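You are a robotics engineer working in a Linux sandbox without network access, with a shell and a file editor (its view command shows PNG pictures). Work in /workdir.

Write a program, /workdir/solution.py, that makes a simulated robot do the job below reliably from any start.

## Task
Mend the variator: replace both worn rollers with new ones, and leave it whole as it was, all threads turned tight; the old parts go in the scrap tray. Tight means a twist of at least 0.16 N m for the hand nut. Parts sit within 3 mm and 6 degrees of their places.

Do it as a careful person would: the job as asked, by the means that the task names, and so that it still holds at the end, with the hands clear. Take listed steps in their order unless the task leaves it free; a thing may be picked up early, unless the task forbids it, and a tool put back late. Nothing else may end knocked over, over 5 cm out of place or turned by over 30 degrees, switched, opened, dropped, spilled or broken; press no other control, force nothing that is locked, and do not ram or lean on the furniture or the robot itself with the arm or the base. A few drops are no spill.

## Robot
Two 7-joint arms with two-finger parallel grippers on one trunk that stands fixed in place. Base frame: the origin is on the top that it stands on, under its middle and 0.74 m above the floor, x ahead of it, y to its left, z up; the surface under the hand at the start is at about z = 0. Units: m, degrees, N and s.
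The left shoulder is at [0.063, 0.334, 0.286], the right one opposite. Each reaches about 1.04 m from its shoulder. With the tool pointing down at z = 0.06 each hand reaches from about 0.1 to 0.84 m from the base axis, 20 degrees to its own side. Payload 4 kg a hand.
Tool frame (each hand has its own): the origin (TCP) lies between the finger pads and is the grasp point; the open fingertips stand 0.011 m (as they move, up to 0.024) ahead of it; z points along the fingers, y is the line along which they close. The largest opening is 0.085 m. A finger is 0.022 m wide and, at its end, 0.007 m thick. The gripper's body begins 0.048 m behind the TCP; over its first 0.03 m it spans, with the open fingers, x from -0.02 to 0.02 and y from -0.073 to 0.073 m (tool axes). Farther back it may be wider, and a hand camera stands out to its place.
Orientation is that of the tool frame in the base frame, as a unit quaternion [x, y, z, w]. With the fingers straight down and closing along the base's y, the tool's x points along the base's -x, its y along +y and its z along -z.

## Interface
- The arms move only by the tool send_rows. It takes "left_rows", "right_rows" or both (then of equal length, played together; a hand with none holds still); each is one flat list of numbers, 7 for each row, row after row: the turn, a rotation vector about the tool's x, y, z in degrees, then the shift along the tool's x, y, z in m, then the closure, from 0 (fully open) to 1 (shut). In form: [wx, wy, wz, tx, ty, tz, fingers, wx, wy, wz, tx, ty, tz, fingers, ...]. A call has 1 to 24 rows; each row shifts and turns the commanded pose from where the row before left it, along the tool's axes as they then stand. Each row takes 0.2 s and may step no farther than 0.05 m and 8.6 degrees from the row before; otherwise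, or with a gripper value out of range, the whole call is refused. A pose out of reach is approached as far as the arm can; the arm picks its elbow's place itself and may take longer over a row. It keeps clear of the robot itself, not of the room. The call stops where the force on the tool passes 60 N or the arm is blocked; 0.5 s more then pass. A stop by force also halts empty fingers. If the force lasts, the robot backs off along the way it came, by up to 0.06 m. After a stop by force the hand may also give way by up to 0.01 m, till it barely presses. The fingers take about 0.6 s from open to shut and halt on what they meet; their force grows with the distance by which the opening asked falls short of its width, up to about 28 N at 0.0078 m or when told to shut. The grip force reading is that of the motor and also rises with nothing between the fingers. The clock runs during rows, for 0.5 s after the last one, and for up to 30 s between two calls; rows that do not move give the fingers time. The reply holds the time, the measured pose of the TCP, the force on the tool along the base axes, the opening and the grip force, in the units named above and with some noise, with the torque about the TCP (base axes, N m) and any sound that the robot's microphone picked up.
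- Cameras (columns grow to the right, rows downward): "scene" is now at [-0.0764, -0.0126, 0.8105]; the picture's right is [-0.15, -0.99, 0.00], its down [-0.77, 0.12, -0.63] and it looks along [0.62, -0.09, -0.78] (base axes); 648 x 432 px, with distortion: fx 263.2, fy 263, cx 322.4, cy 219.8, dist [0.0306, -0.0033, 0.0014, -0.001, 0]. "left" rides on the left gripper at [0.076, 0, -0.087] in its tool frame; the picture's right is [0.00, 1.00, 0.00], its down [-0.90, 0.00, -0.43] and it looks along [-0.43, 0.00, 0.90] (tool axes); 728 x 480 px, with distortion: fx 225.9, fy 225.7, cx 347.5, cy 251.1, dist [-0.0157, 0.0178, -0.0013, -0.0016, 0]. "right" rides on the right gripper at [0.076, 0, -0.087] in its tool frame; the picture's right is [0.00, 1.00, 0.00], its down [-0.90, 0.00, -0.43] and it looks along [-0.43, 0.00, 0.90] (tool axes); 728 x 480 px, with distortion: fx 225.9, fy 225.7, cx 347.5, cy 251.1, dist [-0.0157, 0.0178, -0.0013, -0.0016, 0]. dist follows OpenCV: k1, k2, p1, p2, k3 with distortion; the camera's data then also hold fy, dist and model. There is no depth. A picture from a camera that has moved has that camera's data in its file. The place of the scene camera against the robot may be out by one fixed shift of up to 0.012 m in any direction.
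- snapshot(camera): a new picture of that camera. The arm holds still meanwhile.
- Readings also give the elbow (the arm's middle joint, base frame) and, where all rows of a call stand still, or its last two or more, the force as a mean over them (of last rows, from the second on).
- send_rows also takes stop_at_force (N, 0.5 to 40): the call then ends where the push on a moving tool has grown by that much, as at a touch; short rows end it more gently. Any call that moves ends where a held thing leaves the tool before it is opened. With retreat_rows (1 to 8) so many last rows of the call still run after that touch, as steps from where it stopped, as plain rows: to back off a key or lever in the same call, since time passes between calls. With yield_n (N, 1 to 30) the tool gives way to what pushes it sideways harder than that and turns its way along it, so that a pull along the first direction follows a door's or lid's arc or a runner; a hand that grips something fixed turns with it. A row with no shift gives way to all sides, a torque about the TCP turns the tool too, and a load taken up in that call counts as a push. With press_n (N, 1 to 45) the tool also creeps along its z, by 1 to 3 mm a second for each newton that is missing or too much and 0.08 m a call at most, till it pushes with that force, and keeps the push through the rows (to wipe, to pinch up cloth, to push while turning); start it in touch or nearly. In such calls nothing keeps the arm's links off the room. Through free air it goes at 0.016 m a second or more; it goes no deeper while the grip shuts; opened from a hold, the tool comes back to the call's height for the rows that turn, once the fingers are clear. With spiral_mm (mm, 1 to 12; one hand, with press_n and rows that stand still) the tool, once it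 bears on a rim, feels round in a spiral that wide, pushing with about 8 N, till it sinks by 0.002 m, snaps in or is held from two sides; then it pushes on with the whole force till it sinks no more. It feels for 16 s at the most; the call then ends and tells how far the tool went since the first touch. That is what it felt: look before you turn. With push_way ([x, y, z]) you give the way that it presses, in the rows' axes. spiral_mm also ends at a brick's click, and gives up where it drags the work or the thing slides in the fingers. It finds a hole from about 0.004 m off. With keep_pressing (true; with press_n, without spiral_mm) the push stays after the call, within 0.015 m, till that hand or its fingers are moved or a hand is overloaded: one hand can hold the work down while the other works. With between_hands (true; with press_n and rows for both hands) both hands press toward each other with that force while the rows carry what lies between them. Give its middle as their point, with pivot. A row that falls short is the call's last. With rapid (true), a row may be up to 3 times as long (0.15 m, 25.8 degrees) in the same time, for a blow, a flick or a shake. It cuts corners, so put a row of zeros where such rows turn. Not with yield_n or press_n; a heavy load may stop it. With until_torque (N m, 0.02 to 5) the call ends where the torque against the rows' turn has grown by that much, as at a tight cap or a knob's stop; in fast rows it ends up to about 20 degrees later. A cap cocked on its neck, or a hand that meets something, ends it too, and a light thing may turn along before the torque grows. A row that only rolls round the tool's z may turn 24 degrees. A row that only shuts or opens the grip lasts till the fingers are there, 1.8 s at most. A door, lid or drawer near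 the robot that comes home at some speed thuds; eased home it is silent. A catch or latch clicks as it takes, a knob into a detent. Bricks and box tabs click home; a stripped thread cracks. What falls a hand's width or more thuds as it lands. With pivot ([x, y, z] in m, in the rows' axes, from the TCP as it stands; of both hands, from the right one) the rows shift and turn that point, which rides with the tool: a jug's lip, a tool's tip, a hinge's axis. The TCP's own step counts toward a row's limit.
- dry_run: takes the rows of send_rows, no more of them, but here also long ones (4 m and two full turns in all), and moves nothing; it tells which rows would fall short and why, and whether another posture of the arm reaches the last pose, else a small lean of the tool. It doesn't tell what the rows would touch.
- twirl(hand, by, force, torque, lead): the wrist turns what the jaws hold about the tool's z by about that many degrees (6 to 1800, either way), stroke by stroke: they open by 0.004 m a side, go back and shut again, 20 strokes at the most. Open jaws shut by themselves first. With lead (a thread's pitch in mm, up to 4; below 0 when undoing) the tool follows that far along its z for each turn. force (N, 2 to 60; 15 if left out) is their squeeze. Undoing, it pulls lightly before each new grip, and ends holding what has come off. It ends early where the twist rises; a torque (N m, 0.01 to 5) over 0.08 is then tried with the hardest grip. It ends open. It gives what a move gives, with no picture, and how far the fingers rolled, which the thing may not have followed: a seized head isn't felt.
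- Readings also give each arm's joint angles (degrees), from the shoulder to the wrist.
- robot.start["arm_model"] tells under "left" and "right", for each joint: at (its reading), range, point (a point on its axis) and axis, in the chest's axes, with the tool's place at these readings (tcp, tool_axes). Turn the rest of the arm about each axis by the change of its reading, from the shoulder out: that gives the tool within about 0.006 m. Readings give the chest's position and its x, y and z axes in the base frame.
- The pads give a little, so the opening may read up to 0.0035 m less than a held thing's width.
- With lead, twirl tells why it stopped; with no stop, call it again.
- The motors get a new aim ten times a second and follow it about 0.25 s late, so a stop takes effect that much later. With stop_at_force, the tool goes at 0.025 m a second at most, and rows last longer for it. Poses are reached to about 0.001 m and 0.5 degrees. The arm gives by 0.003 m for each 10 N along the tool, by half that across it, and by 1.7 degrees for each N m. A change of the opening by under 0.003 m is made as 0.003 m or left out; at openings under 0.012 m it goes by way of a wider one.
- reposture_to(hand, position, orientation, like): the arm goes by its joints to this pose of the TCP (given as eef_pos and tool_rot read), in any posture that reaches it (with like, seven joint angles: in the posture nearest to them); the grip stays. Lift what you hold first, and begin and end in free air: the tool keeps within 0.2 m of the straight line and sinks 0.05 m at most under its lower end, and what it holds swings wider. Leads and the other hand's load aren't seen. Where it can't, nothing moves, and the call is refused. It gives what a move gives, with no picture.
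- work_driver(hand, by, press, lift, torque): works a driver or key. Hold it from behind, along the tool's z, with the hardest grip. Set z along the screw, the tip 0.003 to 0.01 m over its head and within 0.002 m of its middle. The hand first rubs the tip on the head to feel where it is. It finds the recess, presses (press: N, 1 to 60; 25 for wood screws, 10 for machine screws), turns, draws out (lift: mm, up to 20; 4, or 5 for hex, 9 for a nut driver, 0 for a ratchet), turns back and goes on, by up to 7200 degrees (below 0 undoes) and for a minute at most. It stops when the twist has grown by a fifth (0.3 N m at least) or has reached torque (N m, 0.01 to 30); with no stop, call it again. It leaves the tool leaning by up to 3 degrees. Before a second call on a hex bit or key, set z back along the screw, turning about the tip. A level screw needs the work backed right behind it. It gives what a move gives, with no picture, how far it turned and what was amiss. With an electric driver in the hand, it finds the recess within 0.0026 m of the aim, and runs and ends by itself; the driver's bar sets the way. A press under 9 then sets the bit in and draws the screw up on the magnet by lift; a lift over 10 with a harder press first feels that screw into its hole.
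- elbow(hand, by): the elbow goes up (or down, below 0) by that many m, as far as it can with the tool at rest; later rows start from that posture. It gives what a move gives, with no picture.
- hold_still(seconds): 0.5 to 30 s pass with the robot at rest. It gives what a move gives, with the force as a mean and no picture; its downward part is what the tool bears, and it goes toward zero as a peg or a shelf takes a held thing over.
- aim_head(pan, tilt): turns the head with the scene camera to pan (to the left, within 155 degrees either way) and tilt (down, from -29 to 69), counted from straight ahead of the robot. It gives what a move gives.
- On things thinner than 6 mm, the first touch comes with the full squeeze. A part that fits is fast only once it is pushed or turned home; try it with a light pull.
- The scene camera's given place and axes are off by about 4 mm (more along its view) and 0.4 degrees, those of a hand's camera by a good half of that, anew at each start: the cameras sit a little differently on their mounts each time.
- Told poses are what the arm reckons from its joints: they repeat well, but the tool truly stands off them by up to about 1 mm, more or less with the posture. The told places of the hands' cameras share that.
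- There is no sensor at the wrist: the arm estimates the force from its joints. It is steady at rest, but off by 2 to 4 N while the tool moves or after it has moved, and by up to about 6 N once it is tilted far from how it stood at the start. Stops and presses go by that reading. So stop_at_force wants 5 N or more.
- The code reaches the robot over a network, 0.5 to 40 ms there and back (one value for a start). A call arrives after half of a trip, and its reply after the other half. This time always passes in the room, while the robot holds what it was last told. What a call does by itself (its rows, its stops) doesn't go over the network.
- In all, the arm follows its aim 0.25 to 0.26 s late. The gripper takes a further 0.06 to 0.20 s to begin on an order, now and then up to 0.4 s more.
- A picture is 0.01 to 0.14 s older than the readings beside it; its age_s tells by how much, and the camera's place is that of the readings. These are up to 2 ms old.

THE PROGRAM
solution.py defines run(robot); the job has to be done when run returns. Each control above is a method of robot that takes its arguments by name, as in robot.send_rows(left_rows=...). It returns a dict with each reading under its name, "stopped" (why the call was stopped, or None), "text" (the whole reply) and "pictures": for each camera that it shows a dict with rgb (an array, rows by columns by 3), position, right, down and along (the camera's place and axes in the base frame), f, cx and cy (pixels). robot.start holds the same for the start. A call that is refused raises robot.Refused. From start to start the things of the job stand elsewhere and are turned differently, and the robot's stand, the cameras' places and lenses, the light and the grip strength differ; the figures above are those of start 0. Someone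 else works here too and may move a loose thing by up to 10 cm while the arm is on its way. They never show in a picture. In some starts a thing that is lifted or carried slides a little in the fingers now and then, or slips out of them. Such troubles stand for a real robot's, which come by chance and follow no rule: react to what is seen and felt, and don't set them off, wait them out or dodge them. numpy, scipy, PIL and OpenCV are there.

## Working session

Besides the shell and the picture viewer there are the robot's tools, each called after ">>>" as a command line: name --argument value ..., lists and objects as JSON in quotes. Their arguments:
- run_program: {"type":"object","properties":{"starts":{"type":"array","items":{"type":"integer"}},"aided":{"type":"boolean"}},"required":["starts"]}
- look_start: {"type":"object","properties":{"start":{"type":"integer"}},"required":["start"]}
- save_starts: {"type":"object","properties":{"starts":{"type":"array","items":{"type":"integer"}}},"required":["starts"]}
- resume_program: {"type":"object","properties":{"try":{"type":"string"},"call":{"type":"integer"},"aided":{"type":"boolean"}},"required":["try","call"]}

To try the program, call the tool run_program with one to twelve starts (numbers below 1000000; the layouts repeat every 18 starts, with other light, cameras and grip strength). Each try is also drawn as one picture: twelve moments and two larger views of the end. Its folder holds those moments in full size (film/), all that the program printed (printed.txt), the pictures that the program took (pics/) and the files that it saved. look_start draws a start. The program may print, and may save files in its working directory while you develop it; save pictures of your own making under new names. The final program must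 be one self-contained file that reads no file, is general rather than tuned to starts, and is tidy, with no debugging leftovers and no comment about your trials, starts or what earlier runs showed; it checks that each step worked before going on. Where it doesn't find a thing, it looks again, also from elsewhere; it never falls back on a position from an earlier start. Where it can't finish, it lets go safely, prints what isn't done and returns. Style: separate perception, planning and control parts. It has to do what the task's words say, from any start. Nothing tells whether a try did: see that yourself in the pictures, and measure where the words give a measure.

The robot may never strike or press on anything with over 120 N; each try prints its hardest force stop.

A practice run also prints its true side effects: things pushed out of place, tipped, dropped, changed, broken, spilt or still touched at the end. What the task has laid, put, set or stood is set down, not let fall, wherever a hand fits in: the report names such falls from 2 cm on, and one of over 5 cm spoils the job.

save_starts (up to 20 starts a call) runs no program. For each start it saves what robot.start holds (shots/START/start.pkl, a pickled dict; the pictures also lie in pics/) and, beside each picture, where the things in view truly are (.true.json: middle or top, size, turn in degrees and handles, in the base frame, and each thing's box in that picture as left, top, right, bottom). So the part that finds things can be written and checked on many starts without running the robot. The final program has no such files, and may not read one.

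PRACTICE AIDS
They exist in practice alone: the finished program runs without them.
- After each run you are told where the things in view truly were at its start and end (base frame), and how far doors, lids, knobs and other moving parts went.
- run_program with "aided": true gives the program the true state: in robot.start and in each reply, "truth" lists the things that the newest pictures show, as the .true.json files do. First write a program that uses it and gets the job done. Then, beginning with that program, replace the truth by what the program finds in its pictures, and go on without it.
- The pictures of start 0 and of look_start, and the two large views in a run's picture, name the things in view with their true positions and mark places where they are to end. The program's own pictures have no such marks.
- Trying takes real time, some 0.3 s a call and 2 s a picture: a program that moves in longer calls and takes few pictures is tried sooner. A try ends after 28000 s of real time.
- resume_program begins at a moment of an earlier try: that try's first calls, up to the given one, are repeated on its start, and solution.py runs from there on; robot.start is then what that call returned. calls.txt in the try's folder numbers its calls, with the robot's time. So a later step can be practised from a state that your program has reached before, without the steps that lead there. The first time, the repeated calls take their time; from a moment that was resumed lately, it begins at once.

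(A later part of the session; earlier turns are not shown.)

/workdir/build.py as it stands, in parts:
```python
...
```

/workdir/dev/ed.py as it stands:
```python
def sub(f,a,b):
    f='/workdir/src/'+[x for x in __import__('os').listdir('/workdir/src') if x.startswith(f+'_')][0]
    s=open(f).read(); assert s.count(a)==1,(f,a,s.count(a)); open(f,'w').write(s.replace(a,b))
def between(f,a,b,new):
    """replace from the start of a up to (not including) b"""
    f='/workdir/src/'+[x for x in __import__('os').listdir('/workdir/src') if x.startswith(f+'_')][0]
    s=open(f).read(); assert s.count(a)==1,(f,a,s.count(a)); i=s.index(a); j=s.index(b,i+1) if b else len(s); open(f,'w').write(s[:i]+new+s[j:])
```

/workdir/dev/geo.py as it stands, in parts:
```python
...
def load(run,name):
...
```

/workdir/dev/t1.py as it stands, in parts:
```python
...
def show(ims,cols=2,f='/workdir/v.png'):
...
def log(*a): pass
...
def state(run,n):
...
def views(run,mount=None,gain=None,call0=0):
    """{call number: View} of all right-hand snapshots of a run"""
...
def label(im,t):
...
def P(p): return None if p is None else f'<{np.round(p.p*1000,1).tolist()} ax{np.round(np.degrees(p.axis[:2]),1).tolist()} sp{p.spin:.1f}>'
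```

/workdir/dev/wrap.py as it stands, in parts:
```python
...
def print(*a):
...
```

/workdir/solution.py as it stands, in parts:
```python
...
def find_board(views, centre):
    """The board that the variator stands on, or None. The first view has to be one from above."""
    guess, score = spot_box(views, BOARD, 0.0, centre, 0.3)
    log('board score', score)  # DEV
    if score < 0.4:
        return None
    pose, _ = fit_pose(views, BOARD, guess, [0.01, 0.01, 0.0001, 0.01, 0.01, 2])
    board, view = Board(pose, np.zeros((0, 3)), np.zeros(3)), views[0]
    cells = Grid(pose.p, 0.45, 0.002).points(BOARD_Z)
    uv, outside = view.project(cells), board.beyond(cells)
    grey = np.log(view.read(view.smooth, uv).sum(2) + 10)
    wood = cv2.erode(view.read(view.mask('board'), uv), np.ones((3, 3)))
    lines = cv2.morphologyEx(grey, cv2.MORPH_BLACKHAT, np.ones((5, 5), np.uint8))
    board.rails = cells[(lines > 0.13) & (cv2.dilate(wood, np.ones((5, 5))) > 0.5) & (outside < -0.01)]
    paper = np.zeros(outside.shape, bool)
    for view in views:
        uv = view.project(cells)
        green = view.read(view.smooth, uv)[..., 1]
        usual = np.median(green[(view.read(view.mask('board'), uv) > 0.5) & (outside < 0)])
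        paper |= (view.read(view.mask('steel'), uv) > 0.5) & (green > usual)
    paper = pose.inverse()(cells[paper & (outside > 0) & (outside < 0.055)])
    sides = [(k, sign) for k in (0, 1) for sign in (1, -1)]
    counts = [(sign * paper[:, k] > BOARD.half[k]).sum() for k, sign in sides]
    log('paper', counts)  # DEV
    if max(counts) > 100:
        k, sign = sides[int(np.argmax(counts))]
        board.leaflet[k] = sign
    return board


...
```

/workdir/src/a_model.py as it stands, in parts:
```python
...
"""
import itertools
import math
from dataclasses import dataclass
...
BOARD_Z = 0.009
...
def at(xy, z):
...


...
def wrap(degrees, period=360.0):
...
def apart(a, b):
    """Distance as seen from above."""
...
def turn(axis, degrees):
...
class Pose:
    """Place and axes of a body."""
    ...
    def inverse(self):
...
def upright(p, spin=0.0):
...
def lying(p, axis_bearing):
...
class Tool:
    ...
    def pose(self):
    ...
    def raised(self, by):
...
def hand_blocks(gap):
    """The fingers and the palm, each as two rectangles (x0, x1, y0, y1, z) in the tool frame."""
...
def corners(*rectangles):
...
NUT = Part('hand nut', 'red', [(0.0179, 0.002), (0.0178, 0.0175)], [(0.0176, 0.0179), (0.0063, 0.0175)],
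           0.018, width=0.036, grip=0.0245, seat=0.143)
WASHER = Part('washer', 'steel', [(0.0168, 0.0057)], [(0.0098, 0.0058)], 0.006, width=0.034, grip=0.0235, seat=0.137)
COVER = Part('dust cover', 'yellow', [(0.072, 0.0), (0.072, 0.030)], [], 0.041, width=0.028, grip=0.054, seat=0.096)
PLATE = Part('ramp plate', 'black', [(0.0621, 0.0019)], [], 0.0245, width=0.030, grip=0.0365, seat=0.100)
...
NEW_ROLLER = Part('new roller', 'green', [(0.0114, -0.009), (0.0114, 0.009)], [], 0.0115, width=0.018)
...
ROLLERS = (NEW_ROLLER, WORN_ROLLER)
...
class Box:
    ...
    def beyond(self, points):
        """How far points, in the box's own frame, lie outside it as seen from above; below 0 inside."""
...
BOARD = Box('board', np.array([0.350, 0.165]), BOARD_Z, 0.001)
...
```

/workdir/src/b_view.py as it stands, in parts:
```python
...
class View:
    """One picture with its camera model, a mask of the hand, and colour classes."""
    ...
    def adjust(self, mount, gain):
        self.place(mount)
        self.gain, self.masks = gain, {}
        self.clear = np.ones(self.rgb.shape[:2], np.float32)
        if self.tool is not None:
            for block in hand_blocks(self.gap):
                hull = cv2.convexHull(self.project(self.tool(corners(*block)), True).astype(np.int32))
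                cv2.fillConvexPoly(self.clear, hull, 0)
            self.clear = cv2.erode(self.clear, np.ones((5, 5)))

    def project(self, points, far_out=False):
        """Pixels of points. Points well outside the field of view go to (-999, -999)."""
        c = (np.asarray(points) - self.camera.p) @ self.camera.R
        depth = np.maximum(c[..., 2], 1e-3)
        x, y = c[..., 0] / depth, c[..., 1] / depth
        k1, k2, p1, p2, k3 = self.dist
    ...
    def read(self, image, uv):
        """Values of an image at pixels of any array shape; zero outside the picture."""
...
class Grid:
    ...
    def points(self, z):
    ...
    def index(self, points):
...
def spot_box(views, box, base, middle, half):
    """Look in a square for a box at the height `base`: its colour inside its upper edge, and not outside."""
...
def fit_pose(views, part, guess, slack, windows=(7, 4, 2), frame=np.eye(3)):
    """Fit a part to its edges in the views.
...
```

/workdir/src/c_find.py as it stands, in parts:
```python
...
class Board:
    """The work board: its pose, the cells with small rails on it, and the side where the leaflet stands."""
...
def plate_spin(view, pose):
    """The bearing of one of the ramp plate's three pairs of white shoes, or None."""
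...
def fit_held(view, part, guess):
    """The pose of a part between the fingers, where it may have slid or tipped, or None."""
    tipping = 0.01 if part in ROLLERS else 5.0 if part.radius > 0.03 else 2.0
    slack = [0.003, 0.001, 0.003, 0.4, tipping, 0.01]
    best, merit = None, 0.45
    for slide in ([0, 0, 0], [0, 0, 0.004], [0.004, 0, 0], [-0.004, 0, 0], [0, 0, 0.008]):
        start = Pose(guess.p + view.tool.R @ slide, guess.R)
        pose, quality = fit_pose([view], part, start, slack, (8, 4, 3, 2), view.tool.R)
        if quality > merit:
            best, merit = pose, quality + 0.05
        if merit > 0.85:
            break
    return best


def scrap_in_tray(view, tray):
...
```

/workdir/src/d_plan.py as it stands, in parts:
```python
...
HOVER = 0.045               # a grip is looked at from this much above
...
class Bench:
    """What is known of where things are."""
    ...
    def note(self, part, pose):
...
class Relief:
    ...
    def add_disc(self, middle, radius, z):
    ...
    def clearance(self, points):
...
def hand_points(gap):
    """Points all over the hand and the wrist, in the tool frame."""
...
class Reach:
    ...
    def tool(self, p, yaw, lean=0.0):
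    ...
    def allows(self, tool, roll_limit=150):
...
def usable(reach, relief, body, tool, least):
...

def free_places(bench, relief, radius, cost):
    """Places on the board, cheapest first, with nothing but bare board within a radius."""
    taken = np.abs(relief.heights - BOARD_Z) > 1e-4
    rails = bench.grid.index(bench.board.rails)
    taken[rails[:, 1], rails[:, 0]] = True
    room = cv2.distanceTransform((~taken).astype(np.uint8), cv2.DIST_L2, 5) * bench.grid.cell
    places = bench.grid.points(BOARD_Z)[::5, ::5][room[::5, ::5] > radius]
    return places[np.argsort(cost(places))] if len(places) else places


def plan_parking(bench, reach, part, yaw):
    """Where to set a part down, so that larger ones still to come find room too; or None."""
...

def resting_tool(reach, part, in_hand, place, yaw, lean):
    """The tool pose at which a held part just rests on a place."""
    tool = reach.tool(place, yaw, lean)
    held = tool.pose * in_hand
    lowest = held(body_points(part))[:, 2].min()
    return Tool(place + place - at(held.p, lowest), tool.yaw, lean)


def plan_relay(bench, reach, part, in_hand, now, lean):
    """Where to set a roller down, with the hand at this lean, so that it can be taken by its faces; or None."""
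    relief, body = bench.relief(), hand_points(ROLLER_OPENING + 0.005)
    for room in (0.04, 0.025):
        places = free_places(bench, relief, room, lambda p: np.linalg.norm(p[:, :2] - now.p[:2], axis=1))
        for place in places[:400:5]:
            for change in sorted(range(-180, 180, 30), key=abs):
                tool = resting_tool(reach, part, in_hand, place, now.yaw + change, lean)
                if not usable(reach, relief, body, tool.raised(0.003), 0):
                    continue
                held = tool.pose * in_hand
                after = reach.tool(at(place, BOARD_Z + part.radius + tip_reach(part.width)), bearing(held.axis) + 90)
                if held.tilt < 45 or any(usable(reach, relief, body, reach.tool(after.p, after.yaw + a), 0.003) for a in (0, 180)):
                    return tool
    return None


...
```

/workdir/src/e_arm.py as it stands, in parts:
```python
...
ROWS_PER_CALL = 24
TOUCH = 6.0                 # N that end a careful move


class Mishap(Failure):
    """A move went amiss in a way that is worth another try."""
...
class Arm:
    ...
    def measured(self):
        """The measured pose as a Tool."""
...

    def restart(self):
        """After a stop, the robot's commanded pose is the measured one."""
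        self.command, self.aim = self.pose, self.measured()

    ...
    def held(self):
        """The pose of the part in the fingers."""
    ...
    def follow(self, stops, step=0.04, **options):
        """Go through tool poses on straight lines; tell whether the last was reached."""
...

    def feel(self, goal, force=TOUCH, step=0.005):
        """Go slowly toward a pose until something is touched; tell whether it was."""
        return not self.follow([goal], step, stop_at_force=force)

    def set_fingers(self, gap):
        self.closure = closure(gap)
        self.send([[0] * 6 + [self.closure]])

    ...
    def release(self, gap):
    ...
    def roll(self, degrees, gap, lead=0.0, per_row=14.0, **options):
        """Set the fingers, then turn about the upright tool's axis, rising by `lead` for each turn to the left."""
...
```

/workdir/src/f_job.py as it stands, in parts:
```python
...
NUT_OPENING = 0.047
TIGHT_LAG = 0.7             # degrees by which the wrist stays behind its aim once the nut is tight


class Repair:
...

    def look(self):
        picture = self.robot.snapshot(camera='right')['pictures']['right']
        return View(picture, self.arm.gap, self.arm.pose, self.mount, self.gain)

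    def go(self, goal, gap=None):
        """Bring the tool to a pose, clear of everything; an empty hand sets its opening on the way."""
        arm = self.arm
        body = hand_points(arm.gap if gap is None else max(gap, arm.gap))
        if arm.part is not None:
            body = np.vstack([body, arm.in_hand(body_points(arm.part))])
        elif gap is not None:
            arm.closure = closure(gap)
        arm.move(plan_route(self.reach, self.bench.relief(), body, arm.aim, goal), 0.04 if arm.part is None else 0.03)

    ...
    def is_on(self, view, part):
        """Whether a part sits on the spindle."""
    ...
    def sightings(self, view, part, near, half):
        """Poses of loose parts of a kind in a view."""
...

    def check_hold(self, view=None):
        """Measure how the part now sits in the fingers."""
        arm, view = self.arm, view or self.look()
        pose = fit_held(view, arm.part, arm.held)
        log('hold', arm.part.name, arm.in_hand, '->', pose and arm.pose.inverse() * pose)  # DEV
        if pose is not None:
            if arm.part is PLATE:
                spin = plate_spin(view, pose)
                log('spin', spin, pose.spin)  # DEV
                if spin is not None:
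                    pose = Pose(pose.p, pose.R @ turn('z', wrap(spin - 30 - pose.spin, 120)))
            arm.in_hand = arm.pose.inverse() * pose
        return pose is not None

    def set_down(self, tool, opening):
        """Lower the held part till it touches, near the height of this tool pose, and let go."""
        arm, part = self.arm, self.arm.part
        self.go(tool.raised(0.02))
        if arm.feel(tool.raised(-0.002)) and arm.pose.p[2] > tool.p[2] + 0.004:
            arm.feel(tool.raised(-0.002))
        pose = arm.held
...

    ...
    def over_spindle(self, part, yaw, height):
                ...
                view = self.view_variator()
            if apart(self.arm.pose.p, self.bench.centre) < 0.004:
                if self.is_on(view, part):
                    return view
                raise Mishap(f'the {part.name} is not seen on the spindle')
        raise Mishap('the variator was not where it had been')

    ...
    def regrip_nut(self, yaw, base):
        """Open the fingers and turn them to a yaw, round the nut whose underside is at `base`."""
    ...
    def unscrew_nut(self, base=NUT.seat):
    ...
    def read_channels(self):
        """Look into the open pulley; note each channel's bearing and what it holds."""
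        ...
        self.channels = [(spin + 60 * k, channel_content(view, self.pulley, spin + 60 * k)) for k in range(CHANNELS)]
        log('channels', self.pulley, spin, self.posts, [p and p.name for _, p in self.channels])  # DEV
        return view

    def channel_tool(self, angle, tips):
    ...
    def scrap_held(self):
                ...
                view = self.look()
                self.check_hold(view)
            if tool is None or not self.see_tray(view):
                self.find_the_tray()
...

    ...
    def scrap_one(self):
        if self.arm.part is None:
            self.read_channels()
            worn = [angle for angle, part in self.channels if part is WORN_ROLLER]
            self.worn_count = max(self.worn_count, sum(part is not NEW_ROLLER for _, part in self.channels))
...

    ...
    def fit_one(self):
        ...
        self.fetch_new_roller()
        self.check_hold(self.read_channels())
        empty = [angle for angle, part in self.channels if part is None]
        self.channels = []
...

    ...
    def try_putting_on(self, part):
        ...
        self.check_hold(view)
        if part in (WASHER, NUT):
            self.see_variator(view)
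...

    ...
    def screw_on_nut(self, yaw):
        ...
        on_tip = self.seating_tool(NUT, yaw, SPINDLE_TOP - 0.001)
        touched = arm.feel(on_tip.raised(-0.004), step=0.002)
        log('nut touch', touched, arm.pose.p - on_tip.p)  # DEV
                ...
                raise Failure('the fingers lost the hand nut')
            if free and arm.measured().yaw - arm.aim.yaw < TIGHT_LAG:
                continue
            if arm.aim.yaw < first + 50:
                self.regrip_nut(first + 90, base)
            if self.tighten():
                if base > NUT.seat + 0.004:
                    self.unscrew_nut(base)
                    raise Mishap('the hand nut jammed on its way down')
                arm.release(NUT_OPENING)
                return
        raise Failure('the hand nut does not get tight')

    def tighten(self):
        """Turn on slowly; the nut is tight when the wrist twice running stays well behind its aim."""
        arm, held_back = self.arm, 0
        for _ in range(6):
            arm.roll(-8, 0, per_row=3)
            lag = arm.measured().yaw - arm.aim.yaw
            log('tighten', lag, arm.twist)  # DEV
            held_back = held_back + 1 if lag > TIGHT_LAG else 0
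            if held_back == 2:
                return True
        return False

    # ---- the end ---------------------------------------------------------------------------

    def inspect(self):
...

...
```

View /workdir/v1.png

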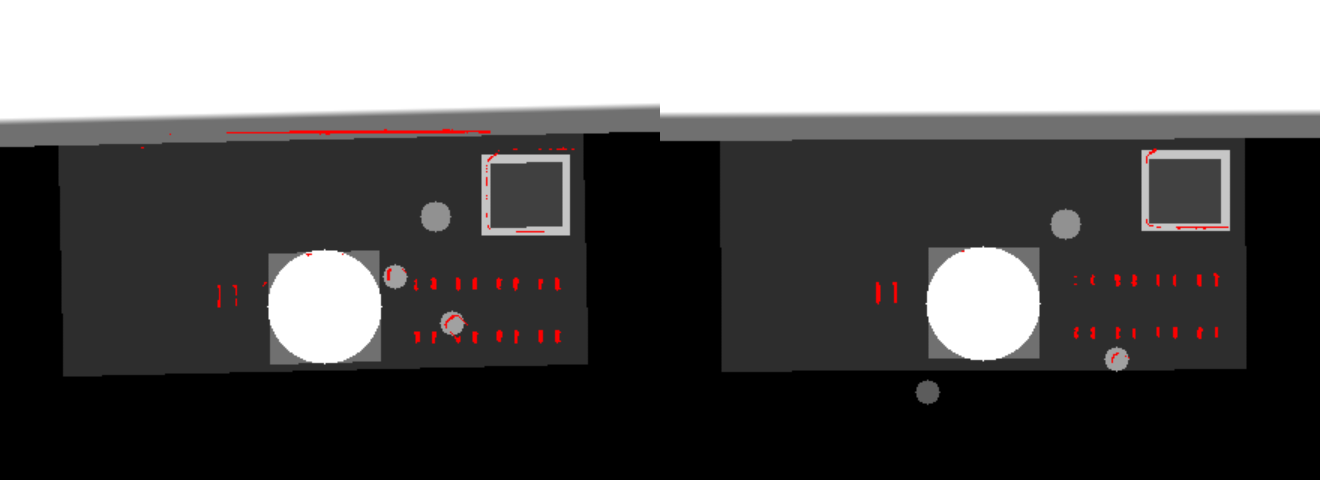

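View /workdir/v2.png

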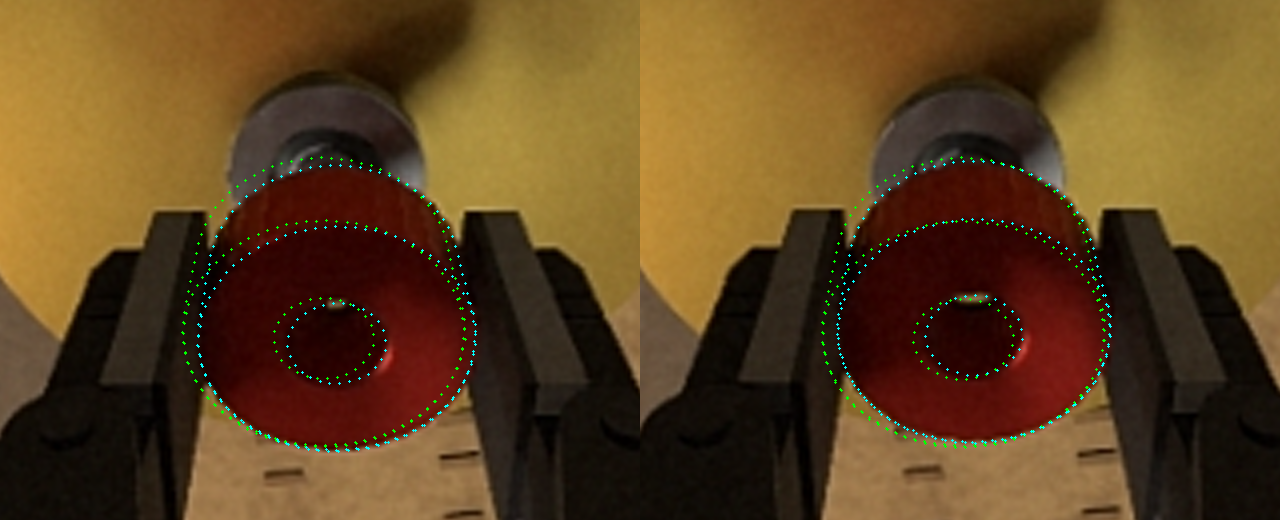

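```bash
cd /workdir; cat > /tmp/a.py <<'EOF'
exec(open('/workdir/dev/t1.py').read())
s=state('014_start1',2); b=s.bench; reach=s.reach
b.stack.remove(WASHER)
relief=b.relief()
print([(p.name,P(q)) for p,q in b.loose])
def cost(places):
    return np.linalg.norm(places[:, :2] - b.centre, axis=1) + 0.35 * np.linalg.norm(places[:, :2] - reach.shoulder[:2], axis=1)
for other in (COVER,PLATE,WASHER):
    pl=free_places(b,relief,other.radius+0.004,cost); body=hand_points(other.width+0.014)
    print(other.name,len(pl),pl[:3])
    for p in pl[:6]:
        t=reach.tool(at(p,BOARD_Z+other.grip),-90).raised(0.003)
        print(p,reach.allows(t),reach.allows(t.raised(HOVER)),relief.clearance(t.pose(body)))
print(plan_parking(b,reach,WASHER,-90))
print(b.bare[b.grid.index((0.4,-0.1))[1],b.grid.index((0.4,-0.1))[0]])
EOF
python /tmp/a.py
```

```text
[('new roller', '<[443.8, -348.2, 9.0] ax[0.1, -0.1] sp0.6>'), ('new roller', '<[697.4, -304.6, 20.3] ax[-56.6, 9.1] sp-11.9>'), ('hand nut', '<[628.4, -123.5, 9.0] ax[0.0, -0.0] sp-82.5>')]
dust cover 138 [[ 0.3  -0.24  0.01]
 [ 0.3  -0.23  0.01]
 [ 0.3  -0.22  0.01]]
[ 0.3  -0.24  0.01] False True 0.03538732076484358
[ 0.3  -0.23  0.01] False True 0.03538732076484358
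[ 0.3  -0.22  0.01] False True 0.03538732076484358
[ 0.37 -0.12  0.01] True True 0.03538732076484358
[ 0.3  -0.21  0.01] False True 0.03538732076484358
[ 0.3  -0.2   0.01] False True 0.03538732076484358
ramp plate 211 [[ 0.38 -0.13  0.01]
 [ 0.31 -0.24  0.01]
 [ 0.31 -0.23  0.01]]
[ 0.38 -0.13  0.01] True True 0.01816930927012963
[ 0.31 -0.24  0.01] False True 0.01816930927012963
[ 0.31 -0.23  0.01] False True 0.01816930927012963
[ 0.31 -0.22  0.01] False True 0.01816930927012963
[ 0.37 -0.13  0.01] True True 0.01816930927012963
[ 0.31 -0.21  0.01] False True 0.01816930927012963
washer 979 [[ 0.42 -0.24  0.01]
 [ 0.42 -0.25  0.01]
 [ 0.42 -0.26  0.01]]
[ 0.42 -0.24  0.01] True True -0.11321079777727686
[ 0.42 -0.25  0.01] True True -0.11321079777727686
[ 0.42 -0.26  0.01] True True -0.11321079777727686
[ 0.42 -0.27  0.01] True True -0.08587746444394352
[ 0.41 -0.25  0.01] True True -0.08587746444394352
[ 0.41 -0.26  0.01] True True -0.08054413111061019
Tool(p=array([ 0.68, -0.07,  0.03]), yaw=-90.0, lean=0.0)
0.009
```

```bash
cd /workdir; cat > /tmp/a.py <<'EOF'
exec(open('/workdir/dev/t1.py').read())
import time
s=state('014_start1',2); b=s.bench; reach=s.reach
b.stack.remove(WASHER)
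for c in ((0.5199,-0.2281),(0.5192,-0.229),(0.520,-0.228),(0.5198,-0.2282)):
    b.centre=np.array(c); t=time.time()
    print(plan_parking(b,reach,WASHER,-90),time.time()-t)
EOF
python /tmp/a.py; sed -n '/^def plan_parking/,/^def resting/p' solution.py | head -5; tail -3 runs/014_start1/log.txt | cut -c1-100
```

```text
None 0.07548093795776367
Tool(p=array([ 0.68, -0.07,  0.03]), yaw=-90.0, lean=0.0) 0.02940082550048828
None 0.07162046432495117
None 0.07373547554016113
def plan_parking(bench, reach, part, yaw):
    """Where to set a part down, so that larger ones still to come find room too; or None."""
    def cost(places):
        from_variator = np.linalg.norm(places[:, :2] - bench.centre, axis=1)
        return from_variator + 0.35 * np.linalg.norm(places[:, :2] - reach.shoulder[:2], axis=1)
51 134.8 send 1  [519.3, -227.9, 205.3] y-89.9 g57.8 F[-0.3, 0.0, 1.3] Tz-0.26 j-26,65  
52 135.9 send 3  [519.8, -228.2, 250.3] y-89.9 g57.8 F[0.1, -1.7, 1.3] Tz-0.08 j-27,67  
!!! Could not take the washer off: there is no room for the washer. Not done: take the washer off; t
```

```bash
cd /workdir; python - <<'EOF'
exec(open('dev/ed.py').read())
between('d',"def free_places(","def resting_tool(",'''def free_places(bench, relief, radius, cost, overhang=0.0):
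    """Places on the board, cheapest first, with nothing but bare board within a radius."""
    taken = relief.heights > BOARD_Z + 1e-4
    rails = bench.grid.index(bench.board.rails)
    taken[rails[:, 1], rails[:, 0]] = True
    room = cv2.distanceTransform((~taken).astype(np.uint8), cv2.DIST_L2, 5) * bench.grid.cell
    places = bench.grid.points(BOARD_Z)[::3, ::3][room[::3, ::3] > radius]
    places = places[bench.board.beyond(places) < overhang - radius]
    return places[np.argsort(cost(places))]


def plan_parking(bench, reach, part, yaw):
    """Where to set a round part down, so that those still to come find room too; or None."""
    def cost(places):
        from_variator = np.linalg.norm(places[:, :2] - bench.centre, axis=1)
        return from_variator + 0.35 * np.linalg.norm(places[:, :2] - reach.shoulder[:2], axis=1)

    def berth(other):
        return other.radius + (room / 4 if other in (COVER, PLATE) else room)

    @functools.cache
    def tool_at(other, place):
        tools = (reach.tool(at(place, BOARD_Z + other.grip), yaw + change) for change in (0, -45, 45, -90, 90))
        return next((tool for tool in tools if usable(reach, relief, bodies[other], tool.raised(0.003), 0)), None)

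    def arrange(options):
        (first, places), *rest = options
        for place in places:
            left = [(other, p[np.linalg.norm(p - place, axis=1) > berth(first) + berth(other)]) for other, p in rest]
            if all(len(p) for _, p in left) and tool_at(first, tuple(place)) is not None:
                others = arrange(left) if left else {}
                if others is not None:
                    return {first: tool_at(first, tuple(place)), **others}
        return None

    to_come = [other for other in (COVER, PLATE, NUT, WASHER) if other is part or other in bench.stack]
    bodies = {other: hand_points(other.width + 0.014) for other in to_come}
    for room, overhang, parts in ((0.024, 0, to_come), (0.016, 0.3, to_come), (0.008, 0.4, to_come), (0.004, 0.5, [part])):
        relief = bench.relief()
        for other, pose in bench.loose:
            if other in ROLLERS:
                relief.add_disc(pose.p, 0.015 + room, pose.p[2] + other.radius)
        tool_at.cache_clear()
        options = [(other, free_places(bench, relief, berth(other), cost, overhang * other.radius)) for other in parts]
        plan = arrange([(other, places[[any(reach.allows(reach.tool(at(p, BOARD_Z + other.grip), yaw + a)) for a in (0, -90))
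                                        for p in places]]) for other, places in options])
        if plan is not None:
            return plan[part]
    return None


''')
sub('a',"import itertools\n","import functools\nimport itertools\n")
sub('d',"for place in places[:400:5]:","for place in places[:1200:13]:")
EOF
cat > /tmp/a.py <<'EOF'
exec(open('/workdir/dev/t1.py').read())
import time,json
s=state('014_start1',1); reach=s.reach
def tru(k):
    out=[]
    for cam in ('scene','left','right'):
        t=json.load(open(glob.glob(f'/workdir/shots/{k}/**/*{cam}.true.json',recursive=True)[0]))
        for x in (t.get('things',t) if isinstance(t,dict) else t):
            if x['name']=='variator roller' and not any(np.allclose(x['centre'],y['centre']) for y in out): out.append(x)
    return out
ims=[]
for k in range(18):
    dx=-0.05 if k in (5,13) else 0
    board=Board(upright((0.5195+dx,-0.1545,0)),s.bench.board.rails+[dx,0,0],np.array([0,1.,0]))
    b=Bench(board,np.array([0.5195+dx,-0.229])); b.tray=upright((0.79+dx,-0.08,0.009))
    for x in tru(k):
        c=np.array(x['centre']); b.note(NEW_ROLLER, upright(c) if c[2]<0.01 else lying(c,x['yaw']+90))
    t=time.time(); o=[]
    for part in (NUT,WASHER,COVER,PLATE):
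        b.stack.remove(part); tool=plan_parking(b,reach,part,-90)
        o.append(None if tool is None else (np.round(tool.p[:2]*1000).tolist(),round(tool.yaw)))
        if tool: b.note(part,upright(at(tool.p,BOARD_Z)+np.random.randn(3)*[0.001,0.001,0]))
    print(k,o,round(time.time()-t,2))
    r=b.relief(); h=np.clip(r.heights/0.06*255,0,255).astype(np.uint8); im=np.dstack([h]*3)
    i=b.grid.index(b.board.rails); im[i[:,1],i[:,0]]=(255,0,0); ims.append(label(im[160:380,80:480][::-1].copy(),k))
show(ims,3,'/workdir/v1.png')
EOF
python /tmp/a.py
```

```text
0 [([624.0, -105.0], -90), ([683.0, -140.0], -90), ([371.0, -123.0], -90), ([509.0, -81.0], -90)] 0.56
1 [([636.0, -152.0], -135), ([630.0, -93.0], -90), ([371.0, -123.0], -90), ([509.0, -81.0], -90)] 0.58
2 [([630.0, -62.0], -90), ([269.0, -56.0], -90), ([371.0, -123.0], -90), ([516.0, -81.0], -90)] 0.49
3 [([630.0, -62.0], -90), ([269.0, -56.0], -90), ([371.0, -123.0], -90), ([509.0, -81.0], -90)] 0.51
4 [([630.0, -134.0], -90), ([630.0, -68.0], -90), ([371.0, -123.0], -90), ([509.0, -81.0], -90)] 0.58
5 [([555.0, -62.0], -90), ([615.0, -81.0], -90), ([321.0, -123.0], -90), ([459.0, -81.0], -90)] 0.53
6 [([636.0, -152.0], -135), ([630.0, -93.0], -90), ([371.0, -123.0], -90), ([509.0, -81.0], -90)] 0.57
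7 [([636.0, -152.0], -135), ([630.0, -93.0], -90), ([371.0, -123.0], -90), ([509.0, -81.0], -90)] 0.57
8 [([636.0, -152.0], -135), ([630.0, -93.0], -90), ([371.0, -123.0], -90), ([509.0, -81.0], -90)] 0.56
9 [([636.0, -152.0], -135), ([630.0, -93.0], -90), ([371.0, -123.0], -90), ([509.0, -81.0], -90)] 0.59
10 [([624.0, -117.0], -90), ([269.0, -56.0], -90), ([371.0, -123.0], -90), ([509.0, -81.0], -90)] 0.53
11 [([636.0, -152.0], -135), ([630.0, -93.0], -90), ([371.0, -123.0], -90), ([509.0, -81.0], -90)] 0.59
12 [([630.0, -68.0], -90), ([269.0, -56.0], -90), ([371.0, -123.0], -90), ([509.0, -81.0], -90)] 0.53
13 [([555.0, -117.0], -135), ([609.0, -152.0], -90), ([243.0, -111.0], -90), ([447.0, -87.0], -90)] 0.42
14 [([636.0, -152.0], -135), ([630.0, -93.0], -90), ([371.0, -123.0], -90), ([509.0, -81.0], -90)] 0.56
15 [([636.0, -152.0], -135), ([630.0, -93.0], -90), ([371.0, -123.0], -90), ([509.0, -81.0], -90)] 0.58
16 [([624.0, -56.0], -90), ([269.0, -56.0], -90), ([371.0, -123.0], -90), ([509.0, -81.0], -90)] 0.5
17 [([636.0, -152.0], -135), ([630.0, -93.0], -90), ([371.0, -123.0], -90), ([509.0, -81.0], -90)] 0.55
```

View /workdir/v1.png

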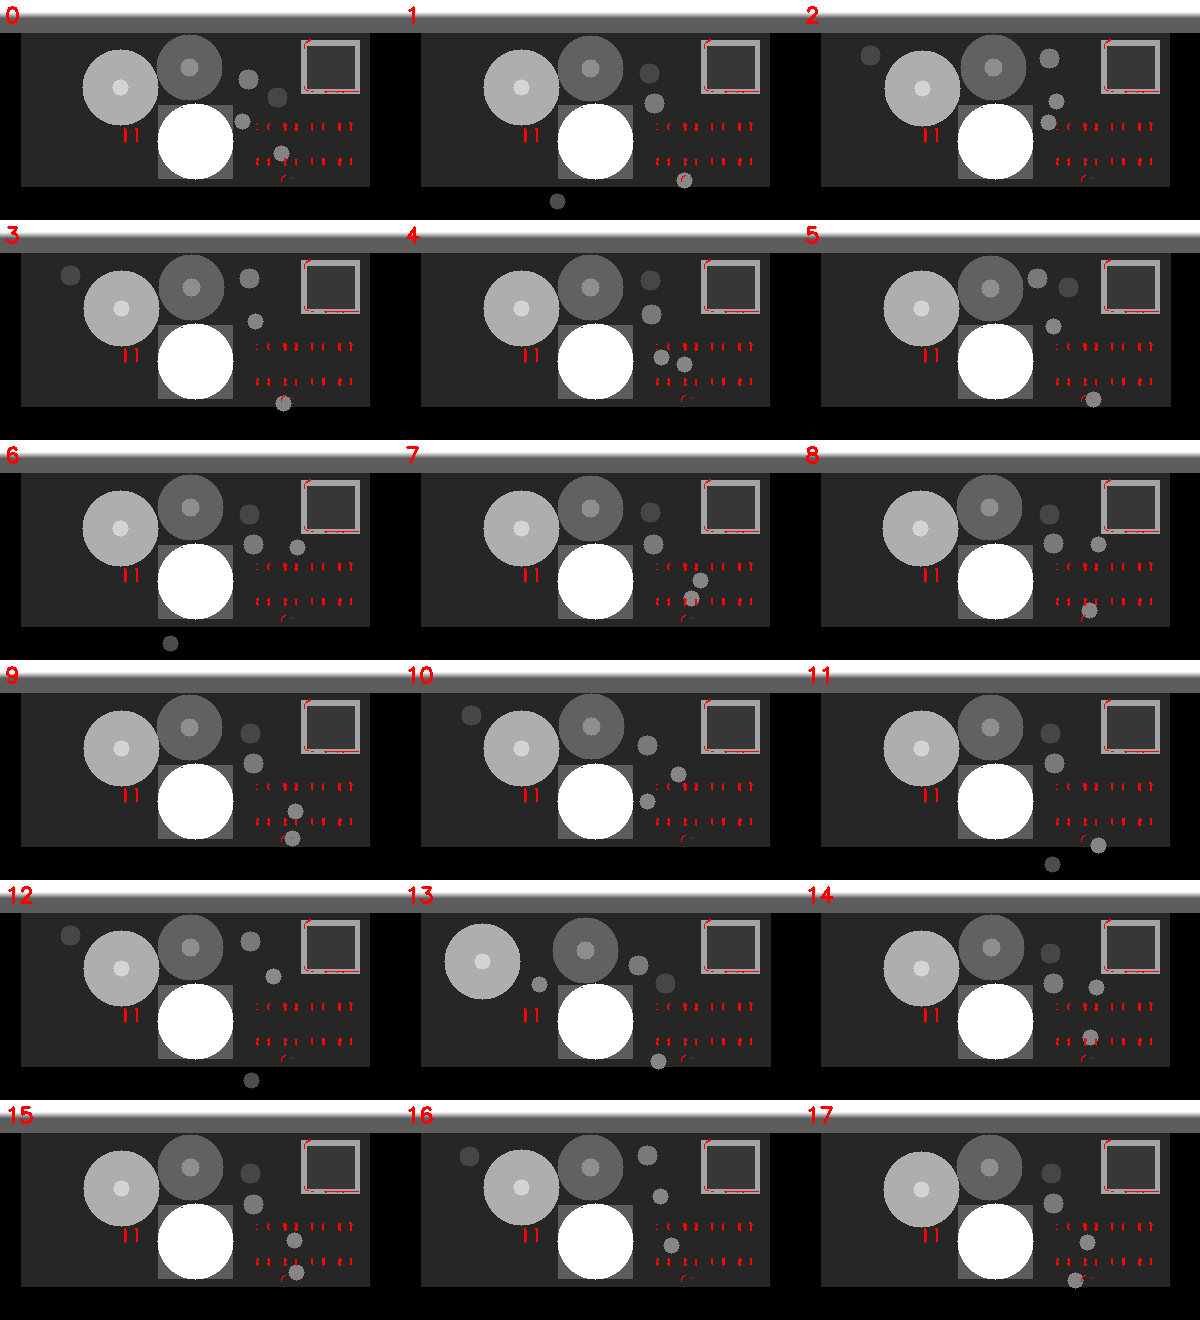

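```bash
cd /workdir; python - <<'EOF'
exec(open('dev/ed.py').read())
# hide the held part
sub('b',"""            for block in hand_blocks(self.gap):
                hull = cv2.convexHull(self.project(self.tool(corners(*block)), True).astype(np.int32))
                cv2.fillConvexPoly(self.clear, hull, 0)
            self.clear = cv2.erode(self.clear, np.ones((5, 5)))
""","""            for block in hand_blocks(self.gap):
                self.hide(self.tool(corners(*block)), 2)

    def hide(self, points, margin):
        \"\"\"Leave a convex body out of the picture, with a margin in pixels.\"\"\"
        hull = cv2.convexHull(self.project(points, True).astype(np.int32))
        cv2.fillConvexPoly(self.clear, hull, 0)
        cv2.polylines(self.clear, [hull], True, 0, 2 * margin + 1)
        self.masks = {}
""")
between('f',"    def look(self):","    def go(",'''    def look(self):
        """A view from the hand. A held part is measured in it, since it may have slid, and then left out."""
        arm = self.arm
        view = View(self.robot.snapshot(camera='right')['pictures']['right'], arm.gap, arm.pose, self.mount, self.gain)
        if arm.part is not None:
            pose = fit_held(view, arm.part, arm.held)
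            log('hold', arm.part.name, arm.in_hand, '->', pose and arm.pose.inverse() * pose)  # DEV
            if pose is not None:
                arm.in_hand = arm.pose.inverse() * pose
            view.hide(arm.held(arm.part.outline), 3)
        return view

''')
between('f',"    def check_hold(","    def set_down(","")
sub('f',"                self.check_hold(view)\n            if tool is None or","            if tool is None or")
sub('f',"        self.check_hold(self.read_channels())\n","        self.read_channels()\n")
sub('f',"        self.check_hold(view)\n        if part in (WASHER","        if part in (WASHER")
sub('f',"""[p and p.name for _, p in self.channels])  # DEV
        return view
""","""[p and p.name for _, p in self.channels])  # DEV
""")
sub('c',"""        if merit > 0.85:
            break
    return best
""","""        if merit > 0.85:
            break
    spin = plate_spin(view, best) if part is PLATE and best is not None else None
    return best if spin is None else Pose(best.p, best.R @ turn('z', wrap(spin - 30 - best.spin, 120)))
""")
sub('c',"slack = [0.003, 0.001, 0.003, 0.4, tipping, 0.01]","slack = [0.003, 0.0015, 0.003, 0.4, tipping, 0.01]")
# touch by lag
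between('e',"    def feel(","    def set_fingers(",'''    def feel(self, goal, force=TOUCH, step=0.005):
        """Go slowly toward a pose until something is touched or holds the hand back; tell whether it was."""
        way = (goal.p - self.aim.p) / max(np.linalg.norm(goal.p - self.aim.p), 1e-6)
        return not self.follow([goal], step, stop_at_force=force) or (goal.p - self.pose.p) @ way > 0.002

''')
sub('f',"touched = arm.feel(on_tip.raised(-0.004), step=0.002)","touched = arm.feel(on_tip.raised(-0.006), step=0.002)")
sub('f',"TIGHT_LAG = 0.7             # degrees by which the wrist stays behind its aim once the nut is tight\n",
"TIGHT = 0.22                # N m that have to be felt; the task asks for 0.16\n")
sub('f',"""            if free and arm.measured().yaw - arm.aim.yaw < TIGHT_LAG:
                continue
            if arm.aim.yaw < first + 50:
                self.regrip_nut(first + 90, base)
            if self.tighten():
                if base > NUT.seat + 0.004:
                    self.unscrew_nut(base)
                    raise Mishap('the hand nut jammed on its way down')
                arm.release(NUT_OPENING)
                return
""","""            if free and base > NUT.seat:
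                continue
            if arm.aim.yaw < first + 70:
                self.regrip_nut(first + 140, base)
            if self.tighten():
                if base > NUT.seat + 0.004:
                    self.unscrew_nut(base)
                    raise Mishap('the hand nut jammed on its way down')
                return
""")
between('f',"    def tighten(self):","    # ---- the end",'''    def tighten(self):
        """Turn the nut on by small steps, then turn open fingers likewise; tell whether the twist was that much higher."""
        def twists(gap, count):
            felt = []
            for _ in range(count):
                self.arm.roll(-8, gap, per_row=3)
                felt.append(self.arm.felt_twist())
            return felt

        holding, idle = twists(0, 5)[-3:], twists(NUT_OPENING, 3)
        log('tighten', holding, idle)  # DEV
        return np.mean(holding) - np.mean(idle) > TIGHT

''')
sub('e',"""    def restart(self):""","""    def felt_twist(self):
        \"\"\"The twist against a turn to the right: the mean of its reading and of what the wrist's lag tells.\"\"\"
        return (self.twist + (self.measured().yaw - self.aim.yaw) / WRIST_GIVE) / 2

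    def restart(self):""")
sub('e',"TOUCH = 6.0                 # N that end a careful move\n","TOUCH = 6.0                 # N that end a careful move\nWRIST_GIVE = 1.7            # degrees for each N m\n")
sub('f',"""            if apart(self.arm.pose.p, self.bench.centre) < 0.004:
                if self.is_on(view, part):
""","""            if apart(self.arm.pose.p, self.bench.centre) < 0.004:
                if self.is_on(view, part):
                    for pose in self.sightings(view, NEW_ROLLER, self.bench.centre, 0.2):
                        self.bench.note(NEW_ROLLER, pose)
""")
EOF
cat > /tmp/a.py <<'EOF'
exec(open('/workdir/dev/t1.py').read())
for run in ('013','014_start0','014_start1'):
    V=views(run); vs=[V[k] for k in (3,5,7,9)]
    g,s=spot_box(vs,BOARD,0.0,(0.519,-0.229),0.3); print(P(g),s)
    for w in ((7,4,2),(12,7,4,2),(14,10,7,4,3,2)):
        p,q=fit_pose(vs,BOARD,g,[0.01,0.01,0.0001,0.01,0.01,2],w); print('   ',P(p),round(q,2))
EOF
python /tmp/a.py
```

```text
<[519.0, -147.1, 0.0] ax[0.0, 0.0] sp1.0> 0.746967648481387
    <[518.4, -154.1, -0.0] ax[0.0, -0.0] sp-0.2> 0.64
    <[518.4, -154.1, -0.0] ax[0.0, -0.0] sp-0.2> 0.64
    <[518.4, -154.1, -0.0] ax[0.0, -0.0] sp-0.2> 0.64
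<[519.0, -147.1, 0.0] ax[0.0, 0.0] sp1.0> 0.7581071404316931
    <[516.9, -148.2, 0.0] ax[0.0, -0.0] sp1.3> 0.36
    <[517.9, -154.0, 0.0] ax[-0.0, -0.0] sp0.2> 0.61
    <[517.9, -154.0, 0.0] ax[-0.0, -0.0] sp0.2> 0.62
<[519.0, -147.1, 0.0] ax[0.0, 0.0] sp1.0> 0.7417902351364397
    <[518.7, -153.7, 0.0] ax[-0.0, 0.0] sp0.2> 0.53
    <[518.7, -153.7, 0.0] ax[-0.0, 0.0] sp0.2> 0.53
    <[518.7, -153.7, 0.0] ax[-0.0, 0.0] sp0.2> 0.53
```

```bash
cd /workdir; python - <<'EOF'
exec(open('dev/ed.py').read())
sub('c',"[0.01, 0.01, 0.0001, 0.01, 0.01, 2])","[0.01, 0.01, 0.0001, 0.01, 0.01, 2], (14, 10, 7, 4, 2))")
EOF
python build.py dev; python -m pyflakes solution.py 2>&1 | head
```

```text
1942 lines
python3.13: No module named pyflakes
```

>>> run_program --starts '[1,2,13]' --aided true

```text
start 1: the program ran to its end; ended at 444 s after 220 calls; force stops 0; side effects: none; picture: runs/015_start1/film.png
truly, at the start (base frame, m): fan pulley middle [0.52, -0.23, 0.053], turned 0.0 degrees; sliding pulley middle [0.52, -0.23, 0.089], turned 0.0 degrees; variator roller middle [0.444, -0.349, 0.009], turned -33.0 degrees; variator roller middle [0.698, -0.306, 0.021], turned -115.0 degrees; dust cover middle [0.52, -0.23, 0.116], turned 0.0 degrees; clamp washer middle [0.52, -0.23, 0.14], turned 0.0 degrees; hand nut middle [0.52, -0.23, 0.152], turned 0.0 degrees; scrap top [0.79, -0.08, 0.013], turned 0.0 degrees; variator leaflet middle [0.607, 0.155, 0.133], turned 1.0 degrees; variator board middle [0.52, -0.155, 0.011], turned 0.0 degrees; variator stand middle [0.52, -0.23, 0.082], turned 0.0 degrees
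truly, at the end (base frame, m): fan pulley middle [0.52, -0.229, 0.053], turned 0.0 degrees; sliding pulley middle [0.52, -0.229, 0.089], turned 0.0 degrees; variator roller middle [0.501, -0.262, 0.093], turned -120.0 degrees; variator roller middle [0.539, -0.195, 0.093], turned -120.0 degrees; dust cover middle [0.519, -0.229, 0.116], turned 0.0 degrees; clamp washer middle [0.519, -0.229, 0.14], turned 0.0 degrees; hand nut middle [0.52, -0.229, 0.152], turned 72.0 degrees; worn roller middle [0.802, -0.078, 0.025], turned 0.0 degrees; worn roller middle [0.763, -0.079, 0.025], turned -180.0 degrees; scrap top [0.79, -0.079, 0.013], turned 0.0 degrees; variator leaflet middle [0.607, 0.155, 0.133], turned 1.0 degrees; scrap tray middle [0.79, -0.079, 0.024], turned 0.0 degrees; variator board middle [0.52, -0.154, 0.011], turned 0.0 degrees; variator stand middle [0.52, -0.229, 0.082], turned 0.0 degrees
The variator is mended.

start 2: the program ran to its end; ended at 410 s after 206 calls; force stops 0; side effects: none; picture: runs/015_start2/film.png
truly, at the start (base frame, m): fan pulley middle [0.52, -0.23, 0.053], turned 0.0 degrees; sliding pulley middle [0.52, -0.23, 0.089], turned 0.0 degrees; variator roller middle [0.641, -0.149, 0.02], turned 126.0 degrees; variator roller middle [0.625, -0.19, 0.02], turned 85.0 degrees; dust cover middle [0.52, -0.23, 0.116], turned 0.0 degrees; clamp washer middle [0.52, -0.23, 0.14], turned 0.0 degrees; hand nut middle [0.52, -0.23, 0.152], turned 0.0 degrees; scrap top [0.79, -0.08, 0.013], turned 0.0 degrees; variator leaflet middle [0.49, 0.144, 0.133], turned -5.0 degrees; variator board middle [0.52, -0.155, 0.011], turned 0.0 degrees
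truly, at the end (base frame, m): fan pulley middle [0.519, -0.23, 0.053], turned 0.0 degrees; sliding pulley middle [0.518, -0.23, 0.089], turned -1.0 degrees; variator roller middle [0.499, -0.262, 0.094], turned 59.0 degrees; variator roller middle [0.538, -0.197, 0.094], turned 59.0 degrees; dust cover middle [0.519, -0.23, 0.116], turned 1.0 degrees; clamp washer middle [0.519, -0.23, 0.14], turned 0.0 degrees; hand nut middle [0.519, -0.23, 0.152], turned 75.0 degrees; worn roller middle [0.809, -0.081, 0.025], turned 1.0 degrees; worn roller middle [0.777, -0.081, 0.024], turned 180.0 degrees; scrap top [0.789, -0.08, 0.013], turned 0.0 degrees; scrap tray middle [0.789, -0.08, 0.024], turned 0.0 degrees; variator leaflet middle [0.49, 0.144, 0.133], turned -5.0 degrees; variator board middle [0.519, -0.155, 0.011], turned 0.0 degrees; variator stand middle [0.519, -0.23, 0.082], turned 0.0 degrees
The variator is mended.

start 13: the program ran to its end; ended at 415 s after 217 calls; force stops 0; side effects: none; picture: runs/015_start13/film.png
truly, at the start (base frame, m): fan pulley middle [0.47, -0.23, 0.053], turned 0.0 degrees; sliding pulley middle [0.47, -0.23, 0.089], turned 0.0 degrees; variator roller middle [0.595, -0.308, 0.02], turned -159.0 degrees; variator roller middle [0.358, -0.154, 0.02], turned 132.0 degrees; dust cover middle [0.47, -0.23, 0.116], turned 0.0 degrees; clamp washer middle [0.47, -0.23, 0.14], turned 0.0 degrees; hand nut middle [0.47, -0.23, 0.152], turned 0.0 degrees; scrap top [0.74, -0.08, 0.013], turned 0.0 degrees; variator leaflet middle [0.487, 0.147, 0.133], turned 4.0 degrees
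truly, at the end (base frame, m): fan pulley middle [0.471, -0.23, 0.053], turned -1.0 degrees; sliding pulley middle [0.471, -0.23, 0.089], turned -3.0 degrees; variator roller middle [0.451, -0.263, 0.094], turned -123.0 degrees; variator roller middle [0.492, -0.198, 0.093], turned -123.0 degrees; dust cover middle [0.471, -0.23, 0.116], turned 0.0 degrees; clamp washer middle [0.471, -0.23, 0.14], turned 0.0 degrees; hand nut middle [0.47, -0.23, 0.152], turned 95.0 degrees; worn roller middle [0.705, -0.08, 0.025], turned 0.0 degrees; worn roller middle [0.739, -0.081, 0.024], turned 180.0 degrees; scrap top [0.74, -0.08, 0.013], turned 0.0 degrees; scrap tray middle [0.74, -0.08, 0.024], turned 0.0 degrees; variator leaflet middle [0.487, 0.147, 0.133], turned 4.0 degrees; variator board middle [0.47, -0.155, 0.011], turned 0.0 degrees; variator stand middle [0.47, -0.23, 0.082], turned 0.0 degrees
The variator is mended.
```

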